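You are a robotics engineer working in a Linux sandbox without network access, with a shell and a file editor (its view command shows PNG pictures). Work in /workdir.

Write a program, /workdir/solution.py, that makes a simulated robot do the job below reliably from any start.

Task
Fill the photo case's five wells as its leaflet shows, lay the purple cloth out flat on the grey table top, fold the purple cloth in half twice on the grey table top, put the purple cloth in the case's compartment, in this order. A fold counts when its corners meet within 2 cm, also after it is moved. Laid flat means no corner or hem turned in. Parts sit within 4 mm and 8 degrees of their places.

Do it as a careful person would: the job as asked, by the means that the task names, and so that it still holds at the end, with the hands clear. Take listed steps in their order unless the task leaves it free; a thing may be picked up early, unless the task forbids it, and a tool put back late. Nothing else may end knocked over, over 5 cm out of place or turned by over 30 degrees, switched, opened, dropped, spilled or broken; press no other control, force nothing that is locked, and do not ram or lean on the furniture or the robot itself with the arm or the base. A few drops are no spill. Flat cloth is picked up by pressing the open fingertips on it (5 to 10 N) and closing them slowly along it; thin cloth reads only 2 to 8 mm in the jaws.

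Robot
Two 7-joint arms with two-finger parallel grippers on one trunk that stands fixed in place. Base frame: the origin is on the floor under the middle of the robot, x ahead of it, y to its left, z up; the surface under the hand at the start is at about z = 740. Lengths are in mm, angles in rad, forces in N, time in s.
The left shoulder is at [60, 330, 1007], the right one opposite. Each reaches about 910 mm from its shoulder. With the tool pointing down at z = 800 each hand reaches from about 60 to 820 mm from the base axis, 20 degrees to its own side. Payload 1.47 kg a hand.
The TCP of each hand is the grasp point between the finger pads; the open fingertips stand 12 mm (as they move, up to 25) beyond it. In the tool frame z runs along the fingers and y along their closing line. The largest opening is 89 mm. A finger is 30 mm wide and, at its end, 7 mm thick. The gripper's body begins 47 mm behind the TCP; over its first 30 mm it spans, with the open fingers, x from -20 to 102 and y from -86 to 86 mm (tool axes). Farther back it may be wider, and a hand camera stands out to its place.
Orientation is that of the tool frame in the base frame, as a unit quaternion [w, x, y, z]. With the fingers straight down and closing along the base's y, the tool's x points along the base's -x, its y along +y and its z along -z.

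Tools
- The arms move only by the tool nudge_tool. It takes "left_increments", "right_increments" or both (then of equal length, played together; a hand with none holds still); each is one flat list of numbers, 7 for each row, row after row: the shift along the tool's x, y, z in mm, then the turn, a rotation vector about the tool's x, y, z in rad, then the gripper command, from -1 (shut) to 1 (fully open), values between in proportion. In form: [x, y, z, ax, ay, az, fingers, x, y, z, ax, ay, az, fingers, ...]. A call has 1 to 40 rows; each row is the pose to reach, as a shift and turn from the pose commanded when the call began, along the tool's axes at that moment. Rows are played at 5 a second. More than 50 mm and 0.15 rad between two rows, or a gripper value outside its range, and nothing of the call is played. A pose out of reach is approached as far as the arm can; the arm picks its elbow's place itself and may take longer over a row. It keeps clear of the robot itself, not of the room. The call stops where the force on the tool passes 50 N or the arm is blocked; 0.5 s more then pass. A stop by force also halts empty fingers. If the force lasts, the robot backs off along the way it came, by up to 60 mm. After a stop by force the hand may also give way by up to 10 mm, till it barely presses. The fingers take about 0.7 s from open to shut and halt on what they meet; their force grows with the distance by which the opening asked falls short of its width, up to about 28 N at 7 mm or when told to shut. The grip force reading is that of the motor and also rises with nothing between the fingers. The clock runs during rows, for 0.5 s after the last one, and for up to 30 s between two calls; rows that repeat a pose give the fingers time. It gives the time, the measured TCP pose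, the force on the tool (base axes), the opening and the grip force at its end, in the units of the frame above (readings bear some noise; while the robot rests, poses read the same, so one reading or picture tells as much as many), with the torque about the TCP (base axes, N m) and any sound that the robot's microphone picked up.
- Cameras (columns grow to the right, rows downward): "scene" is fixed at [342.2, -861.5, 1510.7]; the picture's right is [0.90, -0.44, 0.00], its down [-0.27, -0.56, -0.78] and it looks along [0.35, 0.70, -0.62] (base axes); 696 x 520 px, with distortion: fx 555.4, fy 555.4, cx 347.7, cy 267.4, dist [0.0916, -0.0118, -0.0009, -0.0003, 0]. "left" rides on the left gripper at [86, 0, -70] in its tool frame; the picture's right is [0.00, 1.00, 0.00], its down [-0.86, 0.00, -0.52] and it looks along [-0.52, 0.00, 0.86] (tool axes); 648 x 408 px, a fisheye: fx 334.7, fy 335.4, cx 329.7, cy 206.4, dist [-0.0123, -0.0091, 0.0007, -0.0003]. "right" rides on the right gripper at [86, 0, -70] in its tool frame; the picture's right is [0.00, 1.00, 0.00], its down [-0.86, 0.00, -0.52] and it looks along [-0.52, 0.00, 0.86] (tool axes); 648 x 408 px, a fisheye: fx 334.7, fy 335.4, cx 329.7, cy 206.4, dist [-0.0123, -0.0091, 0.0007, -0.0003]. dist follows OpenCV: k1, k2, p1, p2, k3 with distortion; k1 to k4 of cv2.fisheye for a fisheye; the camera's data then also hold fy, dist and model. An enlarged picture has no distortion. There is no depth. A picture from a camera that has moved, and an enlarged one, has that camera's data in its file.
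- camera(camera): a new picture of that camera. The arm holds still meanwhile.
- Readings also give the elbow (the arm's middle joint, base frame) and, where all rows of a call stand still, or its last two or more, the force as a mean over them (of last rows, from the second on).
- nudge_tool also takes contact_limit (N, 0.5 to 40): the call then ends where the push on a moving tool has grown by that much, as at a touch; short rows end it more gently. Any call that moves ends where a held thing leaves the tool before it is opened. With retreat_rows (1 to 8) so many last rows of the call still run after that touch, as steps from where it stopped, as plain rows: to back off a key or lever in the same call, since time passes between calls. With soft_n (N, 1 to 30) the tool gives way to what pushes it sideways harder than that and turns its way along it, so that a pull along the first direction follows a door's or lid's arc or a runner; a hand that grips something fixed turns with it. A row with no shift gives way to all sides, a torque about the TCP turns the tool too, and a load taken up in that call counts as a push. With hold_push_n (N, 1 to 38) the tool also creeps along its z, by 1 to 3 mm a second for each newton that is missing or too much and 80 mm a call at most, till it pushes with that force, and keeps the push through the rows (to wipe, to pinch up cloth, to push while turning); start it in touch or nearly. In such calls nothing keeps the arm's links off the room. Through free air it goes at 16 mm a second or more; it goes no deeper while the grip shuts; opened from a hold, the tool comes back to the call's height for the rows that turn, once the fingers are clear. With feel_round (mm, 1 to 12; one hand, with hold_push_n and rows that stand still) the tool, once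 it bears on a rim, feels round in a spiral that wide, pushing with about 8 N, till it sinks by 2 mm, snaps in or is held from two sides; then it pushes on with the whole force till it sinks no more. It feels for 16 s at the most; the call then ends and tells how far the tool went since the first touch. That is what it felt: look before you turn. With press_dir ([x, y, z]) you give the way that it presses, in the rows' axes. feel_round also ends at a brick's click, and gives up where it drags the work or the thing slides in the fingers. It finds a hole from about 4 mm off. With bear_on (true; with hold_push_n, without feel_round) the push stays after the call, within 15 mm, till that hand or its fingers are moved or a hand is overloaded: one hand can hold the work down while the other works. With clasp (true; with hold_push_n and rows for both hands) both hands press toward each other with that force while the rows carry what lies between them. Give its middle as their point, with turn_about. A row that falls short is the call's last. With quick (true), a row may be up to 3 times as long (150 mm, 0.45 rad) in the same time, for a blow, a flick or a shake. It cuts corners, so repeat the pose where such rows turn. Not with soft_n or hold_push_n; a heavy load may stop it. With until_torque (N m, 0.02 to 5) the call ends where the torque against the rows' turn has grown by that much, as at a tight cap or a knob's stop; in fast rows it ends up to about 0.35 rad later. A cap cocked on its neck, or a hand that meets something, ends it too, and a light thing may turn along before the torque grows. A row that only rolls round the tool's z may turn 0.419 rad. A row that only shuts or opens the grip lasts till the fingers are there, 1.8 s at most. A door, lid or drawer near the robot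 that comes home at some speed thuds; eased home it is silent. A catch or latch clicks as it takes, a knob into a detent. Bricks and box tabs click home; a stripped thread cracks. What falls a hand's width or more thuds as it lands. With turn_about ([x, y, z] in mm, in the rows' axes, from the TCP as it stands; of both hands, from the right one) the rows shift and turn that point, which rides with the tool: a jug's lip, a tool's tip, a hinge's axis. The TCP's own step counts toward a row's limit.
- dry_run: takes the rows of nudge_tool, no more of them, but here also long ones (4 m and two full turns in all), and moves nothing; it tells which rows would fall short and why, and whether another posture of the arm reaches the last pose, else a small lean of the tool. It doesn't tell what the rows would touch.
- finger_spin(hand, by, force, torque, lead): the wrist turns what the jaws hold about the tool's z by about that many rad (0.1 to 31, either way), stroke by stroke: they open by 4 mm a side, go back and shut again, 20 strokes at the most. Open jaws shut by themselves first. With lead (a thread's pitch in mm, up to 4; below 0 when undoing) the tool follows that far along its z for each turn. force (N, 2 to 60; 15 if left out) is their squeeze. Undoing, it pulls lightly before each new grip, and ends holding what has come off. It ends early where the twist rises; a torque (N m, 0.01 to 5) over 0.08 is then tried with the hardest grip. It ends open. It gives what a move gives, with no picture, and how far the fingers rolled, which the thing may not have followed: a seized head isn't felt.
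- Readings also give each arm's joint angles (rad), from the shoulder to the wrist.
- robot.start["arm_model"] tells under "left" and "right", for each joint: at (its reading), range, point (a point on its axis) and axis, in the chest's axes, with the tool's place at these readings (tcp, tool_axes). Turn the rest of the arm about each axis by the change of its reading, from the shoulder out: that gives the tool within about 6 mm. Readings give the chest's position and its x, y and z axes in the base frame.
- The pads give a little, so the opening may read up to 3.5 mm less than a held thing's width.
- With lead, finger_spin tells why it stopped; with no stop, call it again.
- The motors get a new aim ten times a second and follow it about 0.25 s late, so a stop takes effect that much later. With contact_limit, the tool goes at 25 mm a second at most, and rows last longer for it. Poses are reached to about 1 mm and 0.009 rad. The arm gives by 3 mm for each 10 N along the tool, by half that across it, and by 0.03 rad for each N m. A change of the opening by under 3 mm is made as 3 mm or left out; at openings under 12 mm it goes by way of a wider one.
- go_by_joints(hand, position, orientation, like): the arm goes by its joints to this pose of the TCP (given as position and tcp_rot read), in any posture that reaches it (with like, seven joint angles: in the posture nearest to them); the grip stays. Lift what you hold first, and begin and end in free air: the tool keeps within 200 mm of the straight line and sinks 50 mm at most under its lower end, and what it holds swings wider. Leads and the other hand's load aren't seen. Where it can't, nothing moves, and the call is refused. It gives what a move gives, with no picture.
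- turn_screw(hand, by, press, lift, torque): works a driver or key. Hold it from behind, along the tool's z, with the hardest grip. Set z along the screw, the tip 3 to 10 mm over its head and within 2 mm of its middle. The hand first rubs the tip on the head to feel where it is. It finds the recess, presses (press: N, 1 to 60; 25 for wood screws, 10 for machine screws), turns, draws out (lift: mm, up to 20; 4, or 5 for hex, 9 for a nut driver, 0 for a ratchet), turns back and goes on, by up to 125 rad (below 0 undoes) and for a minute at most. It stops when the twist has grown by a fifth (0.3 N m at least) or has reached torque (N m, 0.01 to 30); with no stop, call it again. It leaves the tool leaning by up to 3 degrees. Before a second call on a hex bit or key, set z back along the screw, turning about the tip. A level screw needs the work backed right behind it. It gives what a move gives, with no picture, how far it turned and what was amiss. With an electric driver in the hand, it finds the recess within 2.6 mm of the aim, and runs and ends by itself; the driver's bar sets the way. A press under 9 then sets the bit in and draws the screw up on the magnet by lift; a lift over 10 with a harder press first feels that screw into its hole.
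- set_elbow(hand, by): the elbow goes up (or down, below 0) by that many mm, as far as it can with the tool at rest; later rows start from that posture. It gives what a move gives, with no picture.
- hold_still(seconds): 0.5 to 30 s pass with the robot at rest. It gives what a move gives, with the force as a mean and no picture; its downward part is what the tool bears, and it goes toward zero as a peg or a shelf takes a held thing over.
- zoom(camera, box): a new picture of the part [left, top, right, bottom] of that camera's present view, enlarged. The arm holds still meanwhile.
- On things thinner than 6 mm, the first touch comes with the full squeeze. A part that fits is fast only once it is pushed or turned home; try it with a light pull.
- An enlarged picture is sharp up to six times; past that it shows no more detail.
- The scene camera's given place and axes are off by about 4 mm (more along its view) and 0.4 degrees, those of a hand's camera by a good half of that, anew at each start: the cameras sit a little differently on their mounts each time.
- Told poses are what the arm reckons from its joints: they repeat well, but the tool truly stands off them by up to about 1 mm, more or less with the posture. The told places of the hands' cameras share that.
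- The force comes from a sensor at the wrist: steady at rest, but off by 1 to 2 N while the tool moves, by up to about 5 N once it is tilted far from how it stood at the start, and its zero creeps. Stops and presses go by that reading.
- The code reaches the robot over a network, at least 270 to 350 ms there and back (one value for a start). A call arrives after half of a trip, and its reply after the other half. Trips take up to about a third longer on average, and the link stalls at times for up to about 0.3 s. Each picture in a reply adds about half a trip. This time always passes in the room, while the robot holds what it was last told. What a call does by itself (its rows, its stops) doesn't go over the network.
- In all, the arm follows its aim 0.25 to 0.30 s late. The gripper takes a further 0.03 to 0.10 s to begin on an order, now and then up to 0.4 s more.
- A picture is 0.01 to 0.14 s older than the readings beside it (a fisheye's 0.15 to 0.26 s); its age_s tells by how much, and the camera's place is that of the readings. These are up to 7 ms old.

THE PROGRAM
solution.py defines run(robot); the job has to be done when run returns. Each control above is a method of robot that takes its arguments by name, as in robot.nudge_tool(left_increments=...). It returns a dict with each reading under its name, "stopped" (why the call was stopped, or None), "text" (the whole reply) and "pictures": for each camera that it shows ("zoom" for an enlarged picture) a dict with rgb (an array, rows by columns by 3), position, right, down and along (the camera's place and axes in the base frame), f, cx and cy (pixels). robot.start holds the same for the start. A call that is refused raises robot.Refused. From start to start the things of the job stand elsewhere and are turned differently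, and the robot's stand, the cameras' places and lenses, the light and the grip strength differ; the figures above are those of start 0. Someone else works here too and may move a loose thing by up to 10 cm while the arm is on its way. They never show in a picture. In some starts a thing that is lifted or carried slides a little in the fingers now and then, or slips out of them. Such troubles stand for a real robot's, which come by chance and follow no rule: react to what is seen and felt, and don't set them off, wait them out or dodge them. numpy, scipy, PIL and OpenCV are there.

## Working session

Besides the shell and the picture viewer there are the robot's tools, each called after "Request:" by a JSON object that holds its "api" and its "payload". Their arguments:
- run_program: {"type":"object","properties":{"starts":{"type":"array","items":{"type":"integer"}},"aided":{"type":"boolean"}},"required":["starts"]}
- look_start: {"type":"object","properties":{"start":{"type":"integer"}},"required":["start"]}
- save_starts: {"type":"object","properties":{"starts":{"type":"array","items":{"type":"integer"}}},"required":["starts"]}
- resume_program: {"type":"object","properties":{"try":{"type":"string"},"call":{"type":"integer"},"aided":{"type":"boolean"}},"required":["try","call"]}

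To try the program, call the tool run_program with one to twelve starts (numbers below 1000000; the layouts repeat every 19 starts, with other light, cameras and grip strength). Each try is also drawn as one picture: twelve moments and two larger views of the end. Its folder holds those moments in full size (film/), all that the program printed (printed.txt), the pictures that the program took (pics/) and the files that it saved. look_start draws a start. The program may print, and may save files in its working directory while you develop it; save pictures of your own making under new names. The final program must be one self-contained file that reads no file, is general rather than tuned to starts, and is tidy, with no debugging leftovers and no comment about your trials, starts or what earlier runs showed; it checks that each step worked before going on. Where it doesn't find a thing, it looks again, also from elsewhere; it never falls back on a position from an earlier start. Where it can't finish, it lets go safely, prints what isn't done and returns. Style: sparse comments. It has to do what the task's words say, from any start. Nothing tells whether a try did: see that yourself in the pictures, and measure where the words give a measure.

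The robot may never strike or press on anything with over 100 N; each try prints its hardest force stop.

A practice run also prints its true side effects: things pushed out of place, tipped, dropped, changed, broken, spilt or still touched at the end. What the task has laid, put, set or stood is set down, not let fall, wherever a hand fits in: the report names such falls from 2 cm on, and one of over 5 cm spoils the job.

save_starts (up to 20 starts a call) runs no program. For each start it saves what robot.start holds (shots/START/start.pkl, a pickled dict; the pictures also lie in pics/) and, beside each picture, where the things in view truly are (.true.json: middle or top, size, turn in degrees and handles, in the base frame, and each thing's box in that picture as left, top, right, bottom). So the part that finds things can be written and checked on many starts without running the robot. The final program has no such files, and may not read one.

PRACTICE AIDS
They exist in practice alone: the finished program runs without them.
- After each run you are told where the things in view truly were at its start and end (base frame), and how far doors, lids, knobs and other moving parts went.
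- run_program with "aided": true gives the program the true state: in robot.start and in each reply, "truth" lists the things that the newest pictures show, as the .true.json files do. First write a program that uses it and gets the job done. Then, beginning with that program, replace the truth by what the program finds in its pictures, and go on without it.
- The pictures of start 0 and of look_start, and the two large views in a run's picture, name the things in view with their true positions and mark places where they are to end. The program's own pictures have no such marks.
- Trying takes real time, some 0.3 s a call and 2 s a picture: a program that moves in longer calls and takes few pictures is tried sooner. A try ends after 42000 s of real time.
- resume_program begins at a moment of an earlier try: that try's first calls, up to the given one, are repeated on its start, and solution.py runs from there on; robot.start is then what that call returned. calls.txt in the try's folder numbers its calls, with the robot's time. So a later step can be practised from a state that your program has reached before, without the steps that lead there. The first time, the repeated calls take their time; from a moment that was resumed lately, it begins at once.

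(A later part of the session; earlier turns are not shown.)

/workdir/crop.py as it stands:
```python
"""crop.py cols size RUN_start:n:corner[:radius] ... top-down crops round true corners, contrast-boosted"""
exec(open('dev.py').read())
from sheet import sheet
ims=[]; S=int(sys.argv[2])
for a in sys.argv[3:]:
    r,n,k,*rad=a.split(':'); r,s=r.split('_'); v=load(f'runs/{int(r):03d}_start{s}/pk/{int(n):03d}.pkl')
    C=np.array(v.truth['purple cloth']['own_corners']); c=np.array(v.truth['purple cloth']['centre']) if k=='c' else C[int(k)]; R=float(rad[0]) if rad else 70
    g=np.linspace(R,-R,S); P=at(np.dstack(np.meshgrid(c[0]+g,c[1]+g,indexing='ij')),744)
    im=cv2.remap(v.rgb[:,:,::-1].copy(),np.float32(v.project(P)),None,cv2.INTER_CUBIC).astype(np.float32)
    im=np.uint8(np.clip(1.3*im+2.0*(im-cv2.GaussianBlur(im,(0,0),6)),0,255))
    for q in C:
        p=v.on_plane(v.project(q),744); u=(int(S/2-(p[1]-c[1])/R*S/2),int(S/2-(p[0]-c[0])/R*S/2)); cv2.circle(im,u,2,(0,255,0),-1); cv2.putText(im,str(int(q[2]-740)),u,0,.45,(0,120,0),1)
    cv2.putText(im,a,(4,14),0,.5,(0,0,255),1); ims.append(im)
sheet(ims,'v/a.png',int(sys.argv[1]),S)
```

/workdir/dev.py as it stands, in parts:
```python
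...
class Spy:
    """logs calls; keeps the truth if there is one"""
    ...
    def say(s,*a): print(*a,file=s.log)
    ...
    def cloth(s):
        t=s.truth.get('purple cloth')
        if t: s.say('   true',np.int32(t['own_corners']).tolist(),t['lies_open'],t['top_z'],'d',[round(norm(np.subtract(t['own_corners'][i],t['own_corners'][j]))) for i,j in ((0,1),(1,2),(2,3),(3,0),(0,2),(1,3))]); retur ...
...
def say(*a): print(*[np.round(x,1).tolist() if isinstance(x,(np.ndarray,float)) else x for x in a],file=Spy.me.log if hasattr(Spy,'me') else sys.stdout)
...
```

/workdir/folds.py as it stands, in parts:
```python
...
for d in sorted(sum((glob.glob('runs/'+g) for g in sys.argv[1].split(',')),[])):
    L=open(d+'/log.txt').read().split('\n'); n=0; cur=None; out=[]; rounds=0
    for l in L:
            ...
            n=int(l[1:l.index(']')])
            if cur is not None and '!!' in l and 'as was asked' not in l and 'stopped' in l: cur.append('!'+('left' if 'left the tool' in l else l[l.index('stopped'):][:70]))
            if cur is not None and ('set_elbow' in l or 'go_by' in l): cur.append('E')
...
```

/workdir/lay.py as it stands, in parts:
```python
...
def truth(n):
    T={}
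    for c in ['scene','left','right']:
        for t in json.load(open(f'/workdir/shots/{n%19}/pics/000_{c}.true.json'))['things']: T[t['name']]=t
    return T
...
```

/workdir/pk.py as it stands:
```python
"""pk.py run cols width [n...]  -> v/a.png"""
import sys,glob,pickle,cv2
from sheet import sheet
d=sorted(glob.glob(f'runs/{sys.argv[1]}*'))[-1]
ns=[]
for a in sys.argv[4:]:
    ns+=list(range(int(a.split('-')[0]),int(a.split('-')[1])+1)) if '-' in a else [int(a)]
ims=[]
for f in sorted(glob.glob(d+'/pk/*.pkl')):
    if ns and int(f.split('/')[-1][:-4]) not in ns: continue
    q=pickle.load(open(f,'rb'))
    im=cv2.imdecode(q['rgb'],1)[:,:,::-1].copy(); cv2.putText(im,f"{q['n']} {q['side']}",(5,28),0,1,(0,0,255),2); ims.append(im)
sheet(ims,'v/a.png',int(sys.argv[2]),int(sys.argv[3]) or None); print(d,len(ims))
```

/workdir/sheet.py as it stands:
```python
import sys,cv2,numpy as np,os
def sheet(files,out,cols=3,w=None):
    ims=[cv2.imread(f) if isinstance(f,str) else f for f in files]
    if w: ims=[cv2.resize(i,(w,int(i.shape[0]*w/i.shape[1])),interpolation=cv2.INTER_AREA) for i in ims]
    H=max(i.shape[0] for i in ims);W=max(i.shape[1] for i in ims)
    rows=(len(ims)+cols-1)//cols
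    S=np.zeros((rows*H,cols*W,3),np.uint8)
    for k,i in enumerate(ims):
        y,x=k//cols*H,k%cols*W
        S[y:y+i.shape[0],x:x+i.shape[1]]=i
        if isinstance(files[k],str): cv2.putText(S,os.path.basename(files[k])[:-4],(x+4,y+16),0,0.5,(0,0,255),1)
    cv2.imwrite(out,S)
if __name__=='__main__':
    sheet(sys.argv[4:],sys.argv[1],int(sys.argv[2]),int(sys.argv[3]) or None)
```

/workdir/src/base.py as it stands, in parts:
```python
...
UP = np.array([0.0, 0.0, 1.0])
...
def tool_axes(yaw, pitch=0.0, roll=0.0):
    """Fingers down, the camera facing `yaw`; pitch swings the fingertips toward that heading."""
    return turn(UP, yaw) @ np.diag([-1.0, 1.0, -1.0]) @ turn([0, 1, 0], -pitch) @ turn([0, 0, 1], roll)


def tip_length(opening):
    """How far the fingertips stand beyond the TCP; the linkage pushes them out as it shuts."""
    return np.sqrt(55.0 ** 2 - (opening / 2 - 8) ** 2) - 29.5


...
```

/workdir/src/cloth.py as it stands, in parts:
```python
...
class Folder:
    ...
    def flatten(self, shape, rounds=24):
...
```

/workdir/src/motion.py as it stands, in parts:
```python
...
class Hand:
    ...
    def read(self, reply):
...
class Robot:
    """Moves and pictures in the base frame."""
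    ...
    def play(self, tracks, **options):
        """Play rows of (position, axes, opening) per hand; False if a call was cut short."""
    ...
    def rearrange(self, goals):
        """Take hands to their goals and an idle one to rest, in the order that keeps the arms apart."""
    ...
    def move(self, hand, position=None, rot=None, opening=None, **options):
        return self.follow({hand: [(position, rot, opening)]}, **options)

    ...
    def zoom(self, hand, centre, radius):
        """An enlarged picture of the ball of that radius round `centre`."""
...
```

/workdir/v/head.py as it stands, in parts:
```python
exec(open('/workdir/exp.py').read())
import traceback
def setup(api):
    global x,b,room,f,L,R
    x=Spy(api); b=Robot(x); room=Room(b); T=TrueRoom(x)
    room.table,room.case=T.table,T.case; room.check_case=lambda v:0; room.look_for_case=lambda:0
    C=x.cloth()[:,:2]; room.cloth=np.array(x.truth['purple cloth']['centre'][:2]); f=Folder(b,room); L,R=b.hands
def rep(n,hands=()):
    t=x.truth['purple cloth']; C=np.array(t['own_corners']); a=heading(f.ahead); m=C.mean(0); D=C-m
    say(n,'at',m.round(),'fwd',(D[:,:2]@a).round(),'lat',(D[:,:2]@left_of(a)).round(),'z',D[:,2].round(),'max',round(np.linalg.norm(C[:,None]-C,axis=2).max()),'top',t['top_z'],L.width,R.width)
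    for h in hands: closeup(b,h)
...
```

View /workdir/v/a.png

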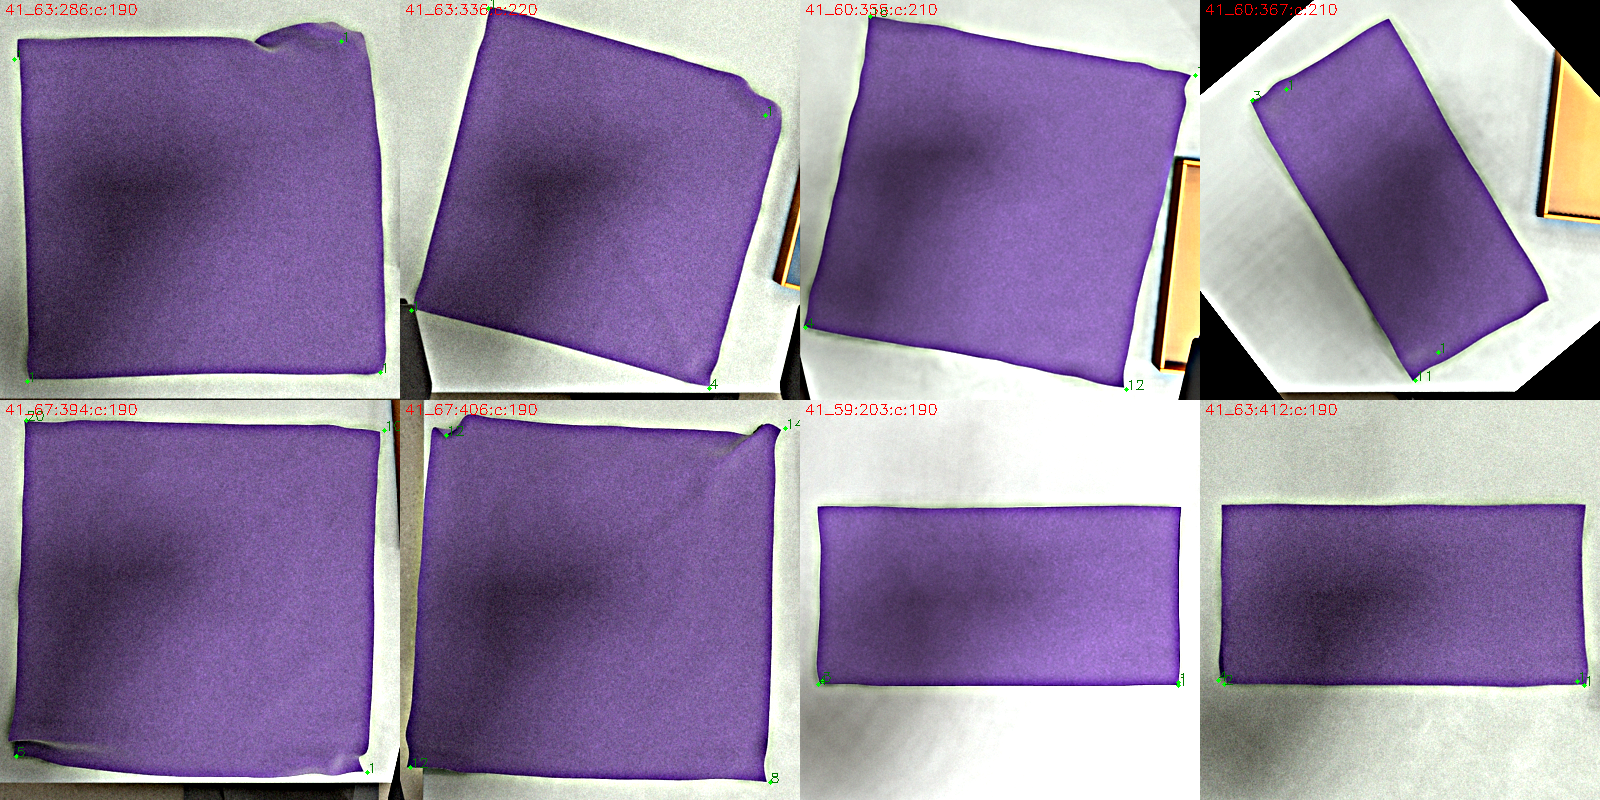

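```bash
cd /workdir
cat > flats.py <<'E'
"""flats.py RUNGLOB [from to]: one line per flatten round"""
import sys,glob,re,numpy as np
lo,hi=map(int,sys.argv[2:4]) if len(sys.argv)>3 else (0,9999)
for d in sorted(sum((glob.glob('runs/'+g) for g in sys.argv[1].split(',')),[])):
    print('==',d[5:]); cur=[]; n=0; sv=0
    for l in open(d+'/log.txt').read().split('\n'):
        s=l.strip().replace('.0,',',').replace('.0]',']').replace(', ',',').replace("'",'')
        if l.startswith('['):
            n=int(l[1:l.index(']')])
            if sv:
                if lo<=n<=hi: print(' '.join(cur))
                cur=[]; sv=0
            if 'stopped' in l and 'as was asked' not in l: cur.append('!'+('left' if 'left the tool' in l else l[l.index('stopped'):][:60]))
        elif s.startswith('way'): cur.append(s.split()[1]+' '+s.split()[3]+'>'+s.split()[6])
        elif s.startswith(('pinched','scooped')): cur.append('p'+s.split()[1])
        elif s.startswith('span'): cur.append('s'+s.split()[1][:3])
        elif s.startswith(('PHASE','stroke','snag')): cur.append(s[:30])
        elif s.startswith('survey'): cur.append(f'| @{n} {s.split()[2]}%'); sv=1
        elif s.startswith('true') and sv: 
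            C=np.array(eval(s.split()[1])); cur.append(f"T{s.split()[2]} z{(C[:,2]-740).tolist()} d{s.split(' d ')[1]}".replace(', ',','))
        elif s.startswith('oblong') and sv==1: cur.append(re.sub(r'\.\d+','',s).replace('oblong ','o')); sv=2
E
python3 flats.py 041_start67 240 600; python3 flats.py 041_start60 190 290
```

```text
== 041_start67
PHASE lay the cloth flat | @249 18.0% T0.2 z[1,1,1,27] d[120,143,92,184,158,103] 23.7 -189>180
p[7.4,3.5] s202 2.0 180>180 | @265 30.4% T0.3 z[1,1,33,9] d[106,247,141,157,297,129] 17.2 -47>0
p[8.6,4.3] s263 2.2 0>0 | @280 71.8% T0.72 z[1,1,1,26] d[338,336,212,274,424,378] 5.6 -258>180
p[5.1,5.9] s305 2.5 180>180 | @293 98.0% T0.96 z[1,1,1,1] d[336,315,327,340,479,452] o[328,332,340,343] 4 4 -8
| @296 97.9% T0.96 z[1,1,1,1] d[336,315,327,340,479,452] o[328,331,341,343] 4 4 -9 PHASE fold the cloth 1.0 -1>0
p[2,2] | @310 49.9% T0.49 z[1,1,6,1] d[340,12,336,14,347,329] o[167,169,338,339] 3 3 -4 PHASE fold the cloth again 4.2 -89>285
p[4.3,6.6] | @322 27.8% T0.28 z[1,1,8,1] d[34,71,68,108,102,76] o[164,167,183,207] 10 10 -18 PHASE again
p[2] 0.1 55>30 | @337 32.8% T0.33 z[20,17,3,2] d[160,162,105,80,67,238] 8.9 -32>0
p[2,3.1] s247 1.8 0>345 | @354 55.9% T0.54 z[3,7,5,1] d[178,182,334,105,259,283] 7.5 -178>180
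p[2.3,4.3] s287 2.3 180>180 | @367 91.3% T0.89 z[5,14,1,1] d[335,310,321,327,458,457] 3.0 0>0
p[2.7,3.1] | @379 94.6% T0.93 z[12,20,8,1] d[312,334,340,325,467,460] 3.8 -176>180
p[4.7,4.7] | @394 97.7% T0.96 z[10,20,5,1] d[333,315,334,324,463,461] o[331,335,336,340] 5 5 -11 2.9 -1>0
p[7.4,2] | @406 98.0% T0.97 z[14,12,12,8] d[316,313,338,331,472,446] o[329,331,340,344] 3 7 -12 5.3 -92>0
p[5.1,2.3] | @418 99.5% T0.97 z[17,13,14,11] d[319,315,337,319,462,450] o[334,339,340,342] 3 4 -12 5.0 -1>0
p[1.6,2] | @431 98.9% T0.97 z[4,13,12,12] d[306,320,337,342,470,451] o[327,337,341,347] 4 4 -12 4.0 -95>0
p[3.9,1.6] | @443 99.1% T0.96 z[1,13,7,13] d[325,315,335,344,484,447] o[335,338,338,340] 3 5 -15 6.8 0>0
p[5.5,5.9] | @456 98.7% T0.97 z[3,13,15,15] d[326,302,325,344,473,444] o[333,336,340,341] 2 3 -15 6.6 -171>180
p[3.1,4.7] s304 2.5 180>180 | @470 97.9% T0.96 z[16,21,22,15] d[317,311,326,334,466,444] o[324,339,339,342] 4 4 -12 5.5 -181>180
p[2,5.1] s293 2.3 180>180 | @483 98.8% T0.96 z[14,17,9,16] d[322,317,337,328,472,450] o[328,341,341,343] 5 5 -15 6.8 -3>0
p[4.3,6.6] | @495 97.9% T0.96 z[13,21,16,8] d[323,291,318,338,458,439] o[329,334,342,342] 4 5 -23 6.5 -2>0
p[2.7,1.6] s300 2.3 0>0 | @508 98.0% T0.96 z[16,20,16,10] d[321,286,322,334,450,443] o[325,337,342,343] 3 4 -21 7.5 -174>180
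p[3.9,2.7] s293 2.3 180>180 | @522 95.0% T0.93 z[6,18,13,10] d[317,309,331,339,467,448] 9.2 -5>0
p[7.4,1.6] | @534 97.3% T0.95 z[3,21,18,27] d[323,298,311,331,468,424] o[328,329,341,342] 3 5 -21 12.4 4>0
p[6.2,5.9] !left 1.1 128>90 | @548 36.3% T0.36 z[1,24,14,1] d[262,231,171,174,36,337]
p[3.1] 0.0 -9>0 | @565 24.4% T0.25 z[1,0,16,10] d[223,174,123,172,52,52] 17.4 46>0
p[2.7,1.6] s255 2.2 0>0 | @579 32.0% T0.32 z[1,1,12,1] d[292,279,142,181,41,295] 15.5 -223>180
p[3.9,11.7] s332 4.2 180>180 | @595 43.1% T0.43 z[17,1,1,1] d[271,242,288,242,57,363] 19.7 -41>0
== 041_start60
!left !left PHASE lay the cloth flat | @196 20.0% T0.22 z[1,1,1,50] d[119,186,125,170,211,95] 24.4 -170>180
p[1.9,11.3] s168 2.9 180>180 | @212 56.9% T0.56 z[2,1,1,31] d[222,339,98,236,324,260] 9.8 -72>345
p[2.4,2.4] s382 9.1 345>270 | @226 69.1% T0.69 z[1,1,1,1] d[332,332,136,338,228,459] 5.0 -241>180
p[1.9,4.8] s303 3.9 180>180 | @240 95.0% T0.95 z[1,1,1,1] d[336,339,335,337,472,481] 6.3 -179>180
p[2.4,2.4] s310 4.5 180>180 | @253 95.4% T0.93 z[1,1,1,1] d[338,340,336,338,474,482]
6.5 0>345 p[7.2,4.3] | @268 99.3% T0.98 z[1,4,1,1] d[334,340,336,345,474,484]
| @277 99.5% T0.98 z[1,4,1,1] d[334,340,336,345,474,484]
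| @286 98.2% T0.98 z[1,4,1,1] d[332,344,338,341,486,473]
```

```bash
cd /workdir; cat v/head.py; cat > solution.py <<'E'
exec(open('/workdir/exp.py').read())
import traceback
def run(api):
    x=Spy(api); b=Robot(x); L=b.left
    try:
        C=x.cloth(); hem=C[:,0].min(); mid=C[:,1].mean()
        def pose(e,lean,h,w=48):
            rot=tool_axes(180,-lean); tip=np.array([hem+e+15*np.cos(np.radians(lean)),mid,740+h+15*np.sin(np.radians(lean))])
            return tip-tip_length(w)*rot[:,2],rot,w
        b.rearrange({L:pose(8,20,70)})
        for e,lean,F in ((8,20,8),(8,20,20),(8,20,3),(2,20,8),(-1,20,8),(6,0,8),(6,0,20),(-8,0,8),(-8,0,20),(21,20,8),(21,20,20)):
            b.move(L,*pose(e,lean,14),speed=100,settle=0); b.move(L,*pose(e,lean,-2),speed=25,settle=0,contact_limit=3)
            A=x.truth['purple cloth']['own_corners']
            b.play({L:[(L.pos,L.rot,w) for w in (48,48,48,42,36,30,24,18,18)]},hold_push_n=F)
            B=x.truth['purple cloth']['own_corners']; w=L.width; f=L.force[2]; z=L.pos[2]-pose(e,lean,0,18)[0][2]
            b.zoom(L,L.pos+25*L.rot[:,2],55)
            b.play({L:[(L.pos,L.rot,w) for w in (24,30,36,42,48,48)]},hold_push_n=F)
            D=x.truth['purple cloth']['own_corners']
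            say((e,lean,F),'w',w,'F',f,'z',z,'dy',np.subtract(B,A)[:,1],'back',np.subtract(D,A)[:,1],'x',np.array(D)[:,0]-hem,'z',np.array(D)[:,2]-740)
            b.move(L,L.pos+24*UP,speed=100,settle=0)
    except Exception: say(traceback.format_exc())
E
```

```text
exec(open('/workdir/exp.py').read())
import traceback
def setup(api):
    global x,b,room,f,L,R
    x=Spy(api); b=Robot(x); room=Room(b); T=TrueRoom(x)
    room.table,room.case=T.table,T.case; room.check_case=lambda v:0; room.look_for_case=lambda:0
    C=x.cloth()[:,:2]; room.cloth=np.array(x.truth['purple cloth']['centre'][:2]); f=Folder(b,room); L,R=b.hands
def rep(n,hands=()):
    t=x.truth['purple cloth']; C=np.array(t['own_corners']); a=heading(f.ahead); m=C.mean(0); D=C-m
    say(n,'at',m.round(),'fwd',(D[:,:2]@a).round(),'lat',(D[:,:2]@left_of(a)).round(),'z',D[:,2].round(),'max',round(np.linalg.norm(C[:,None]-C,axis=2).max()),'top',t['top_z'],L.width,R.width)
    for h in hands: closeup(b,h)
def run(api):
    setup(api)
    try: go()
    except Exception: say(traceback.format_exc())
```

Request:
{"api": "resume_program", "payload": {"try": "041_start59", "call": 203, "aided": true}}

```text
start 59: the program ran to its end; ended at 606 s after 67 calls; force stops 0; side effects: pk cloth is still touched; picture: runs/042_start59/film.png
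truly, at the start (base frame, mm): orange photo case middle [480.0, -259.0, 753.0], turned -80.0 degrees; puck light middle [572.0, -470.0, 765.0], turned -87.0 degrees; macro lens middle [322.0, -484.0, 768.0], turned -87.0 degrees; ball head middle [386.0, -481.0, 777.0], turned -87.0 degrees; putty pot middle [463.0, -485.0, 767.0], turned -143.0 degrees; lens spray middle [414.0, -410.0, 762.0], turned -175.0 degrees; purple cloth middle [369.0, -30.0, 757.0], its own corners [[383.0, 95.0, 741.0], [422.0, -28.0, 741.0], [264.0, -122.0, 757.0], [232.0, -77.0, 723.0]], 29% lying open; grey table top top [649.0, -110.0, 740.0], turned 90.0 degrees; case's compartment top [535.0, -250.0, 745.0], turned -80.0 degrees; narrow plywood board middle [454.0, -477.0, 744.0], turned -87.0 degrees
truly, at the end (base frame, mm): orange photo case middle [480.0, -259.0, 753.0], turned -80.0 degrees; puck light middle [362.0, -211.0, 768.0], turned -27.0 degrees; macro lens middle [349.0, -281.0, 771.0], turned -11.0 degrees; ball head middle [408.0, -279.0, 780.0], turned -87.0 degrees; putty pot middle [360.0, -351.0, 770.0], turned -128.0 degrees; lens spray middle [417.0, -341.0, 783.0], turned -171.0 degrees; purple cloth middle [475.0, 94.0, 747.0], its own corners [[377.0, 181.0, 742.0], [379.0, 177.0, 743.0], [360.0, 25.0, 741.0], [368.0, 7.0, 741.0]], 38% lying open; grey table top top [649.0, -110.0, 740.0], turned 90.0 degrees; case's compartment top [535.0, -250.0, 745.0], turned -80.0 degrees; narrow plywood board middle [454.0, -477.0, 744.0], turned -87.0 degrees
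```

```bash
cd /workdir; ./ll 1; python3 pk.py 042 4 420
```

```text
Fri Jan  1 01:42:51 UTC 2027
== runs/042_start59
   true [[410,264,743],[408,267,744],[406,-76,741],[409,-76,741]] 0.51 753 d [4,343,3,340,340,343]
(8,20,8) w 16.9 F 8.5 z 0.9 dy [-18,-18,17,13] back [-9,-9,5,1] x [-3,-4,-7,-3] z [3,5,1,1]
(8,20,20) w 18 F 21.7 z 0.2 dy [-24,-25,13,12] back [-24,-29,27,16] x [-13,-15,-25,-13] z [3,3,1,1]
(8,20,3) w 16.9 F 2.5 z 0.8 dy [-15,-12,17,14] back [-5,-1,5,4] x [-6,-6,-25,-12] z [3,4,1,1]
(2,20,8) w 17.6 F 9.2 z 0.6 dy [-14,-13,15,13] back [-1,0,5,5] x [-4,-3,-26,-15] z [3,5,1,1]
(-1,20,8) w 17.6 F 5.9 z -0.6 dy [-2,-2,14,12] back [-2,-2,-1,-1] x [-4,-3,-24,-12] z [3,5,1,1]
(6,0,8) w 18 F 8.3 z 1.2 dy [-16,-18,16,14] back [-1,-3,0,-2] x [-5,-3,-25,-12] z [4,5,1,1]
(6,0,20) w 18 F 19.8 z 1 dy [-22,-24,14,13] back [-27,-33,30,27] x [-15,-13,-35,-24] z [4,4,1,1]
(-8,0,8) w 17.6 F 9.3 z 1.2 dy [-17,-18,17,17] back [-2,-2,0,0] x [-16,-16,-36,-24] z [4,4,1,1]
(-8,0,20) w 18.4 F 20.1 z 0.4 dy [-28,-29,19,17] back [-26,-27,27,24] x [-26,-25,-45,-33] z [4,4,1,1]
(21,20,8) w 17.6 F 9.5 z 0.3 dy [-23,-22,20,20] back [-4,-2,3,3] x [-26,-26,-46,-36] z [3,3,1,1]
(21,20,20) w 18.7 F 21.2 z -1.2 dy [-37,-39,21,24] back [-31,-31,18,21] x [-30,-29,-45,-37] z [2,3,1,1]
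[13] {left: 2} real=10.3/269 t=487.9 L[428.9,94.1,767.9] F[0.3,1.1,-0.4] w46.8 !! ['stopped in row 2 (left hand): the held thing left the tool; the commanded pose is now the measured one']
[43] {left: 2} real=12.6/660 t=551.0 L[426.9,94.8,766.4] F[0.3,0.5,-0.4] w47.2 !! ['stopped in row 2 (left hand): the held thing left the tool; the commanded pose is now the measured one']
[55] {left: 2} real=12.1/853 t=577.5 L[413.7,94.2,772.3] F[0.4,0.5,-0.1] w47.2 !! ['stopped in row 2 (left hand): the held thing left the tool; the commanded pose is now the measured one']
[67] {left: 2} real=12.1/1084 t=605.4 L[439.1,94.2,774.9] F[0.1,0.9,-0.1] w46.8 !! ['stopped in row 2 (left hand): the held thing left the tool; the commanded pose is now the measured one']
0
runs/042_start59 11
```

```bash
cd /workdir; ls runs/042_start59/pk; python3 pk.py 042 3 520 5 11 17; sed -n 1,16p runs/042_start59/log.txt | sed 's/ q\[[^]]*\]//g' | cut -c1-130
```

```text
005.pkl
011.pkl
017.pkl
023.pkl
029.pkl
035.pkl
041.pkl
047.pkl
053.pkl
059.pkl
065.pkl
runs/042_start59 3
   true [[410, 264, 743], [408, 267, 744], [406, -76, 741], [409, -76, 741]] 0.51 753.0 d [4, 343, 3, 340, 340, 343]
[1] {left: 8, right: 8} real=4.5/5 t=455.2 L[420.0,94.9,835.9] F[0.0,0.9,-0.3] w47.5 R[390.4,-289.4,1026.9] F[-0.2,0.6,-0.2] w32.0
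[2] {left: 3} real=2.4/7 t=456.8 L[421.2,94.4,781.6] F[-0.1,0.8,-0.4] w47.5
[3] {left: 4, contact_limit: 3} real=9.7/17 t=458.7 L[420.3,94.5,768.6] F[0.4,0.7,0.5] w47.5 !! ["stopped in row 4 (left hand): th
[4] {left: 9, hold_push_n: 8} real=33.8/51 t=462.4 L[422.4,93.9,770.0] F[-0.3,2.6,8.5] w16.9
[5] zoom {camera: left, box: [194.0, 127.0, 466.0, 395.0]} real=4.7/55
[6] {left: 6, hold_push_n: 8} real=26.5/82 t=465.3 L[422.1,93.9,766.9] F[0.2,1.3,7.0] w48.2
(8, 20, 8) w 16.9 F 8.5 z 0.9 dy [-18.0, -18.0, 17.0, 13.0] back [-9.0, -9.0, 5.0, 1.0] x [-3.0, -4.0, -7.0, -3.0] z [3.0, 5.0, 1.
[7] {left: 2} real=13.0/95 t=466.6 L[421.7,94.6,787.6] F[0.3,1.0,-0.7] w47.5
[8] {left: 1} real=2.7/98 t=467.8 L[420.6,95.0,781.0] F[0.2,0.5,-0.5] w47.5
[9] {left: 4, contact_limit: 3} real=10.7/108 t=469.8 L[420.5,93.7,768.3] F[0.3,0.9,0.5] w47.5 !! ["stopped in row 4 (left hand): 
[10] {left: 9, hold_push_n: 20} real=36.9/145 t=473.5 L[426.7,90.2,769.3] F[-0.5,0.9,21.7] w18.0
[11] zoom {camera: left, box: [194.0, 127.0, 466.0, 395.0]} real=4.4/150
[12] {left: 6, hold_push_n: 20} real=108.8/258 t=486.6 L[430.3,92.6,753.2] F[-0.7,3.6,20.7] w56.5
(8, 20, 20) w 18.0 F 21.7 z 0.2 dy [-24.0, -25.0, 13.0, 12.0] back [-24.0, -29.0, 27.0, 16.0] x [-13.0, -15.0, -25.0, -13.0] z [3.
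[13] {left: 2} real=10.3/269 t=487.9 L[428.9,94.1,767.9] F[0.3,1.1,-0.4] w46.8 !! ['stopped in row 2 (left hand): the held thing l
```

View /workdir/v/a.png

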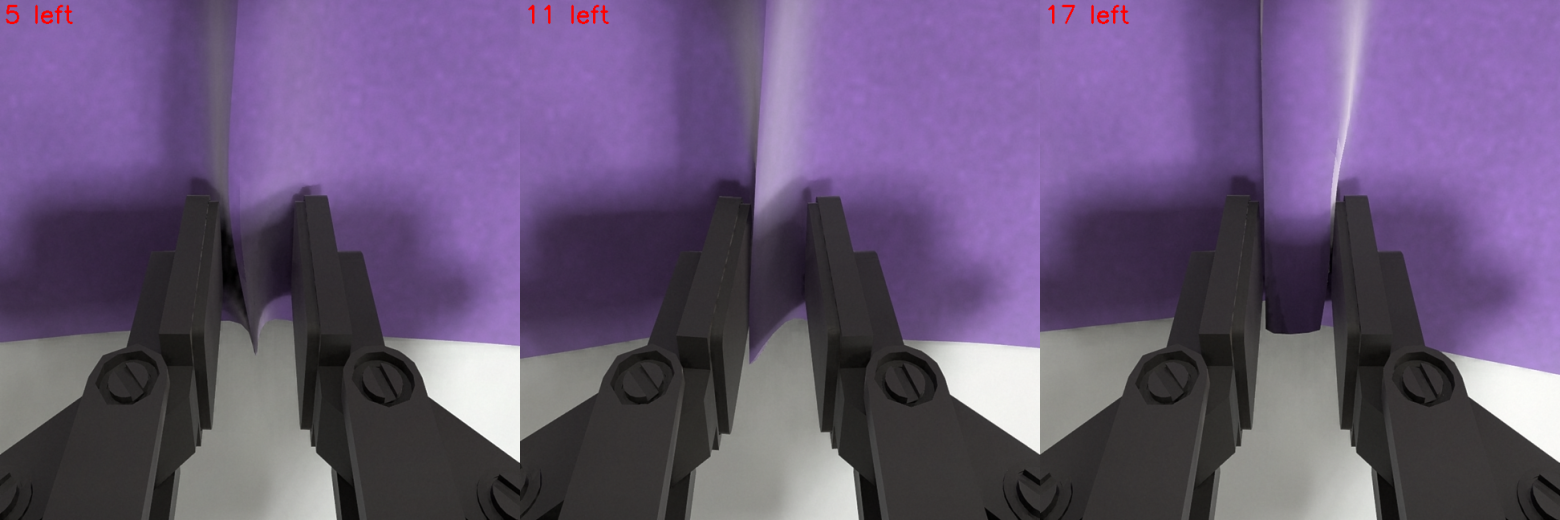

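```bash
cd /workdir && ls && cat src/ORDER && wc -l src/*
```

```text
brief.py
build.py
crop.py
dev.py
ed.py
exp.py
fake.py
fk.sh
flats.py
folds.py
last.py
lay.py
lg.py
ll
lx
pics
pk.py
runs
sheet.py
shots
show.py
solution.py
src
start0
surveys.py
t1.py
t2.py
t3.py
t4.py
t5.py
t6.py
t7.py
t8.py
t9.py
truth.py
v
base motion roomsee partsee room parts clothsee clothplan cloth main
     1 src/ORDER
   257 src/base.py
   364 src/cloth.py
   152 src/clothplan.py
   103 src/clothsee.py
   103 src/main.py
   232 src/motion.py
   256 src/parts.py
   165 src/partsee.py
   130 src/room.py
   214 src/roomsee.py
  1977 total
```

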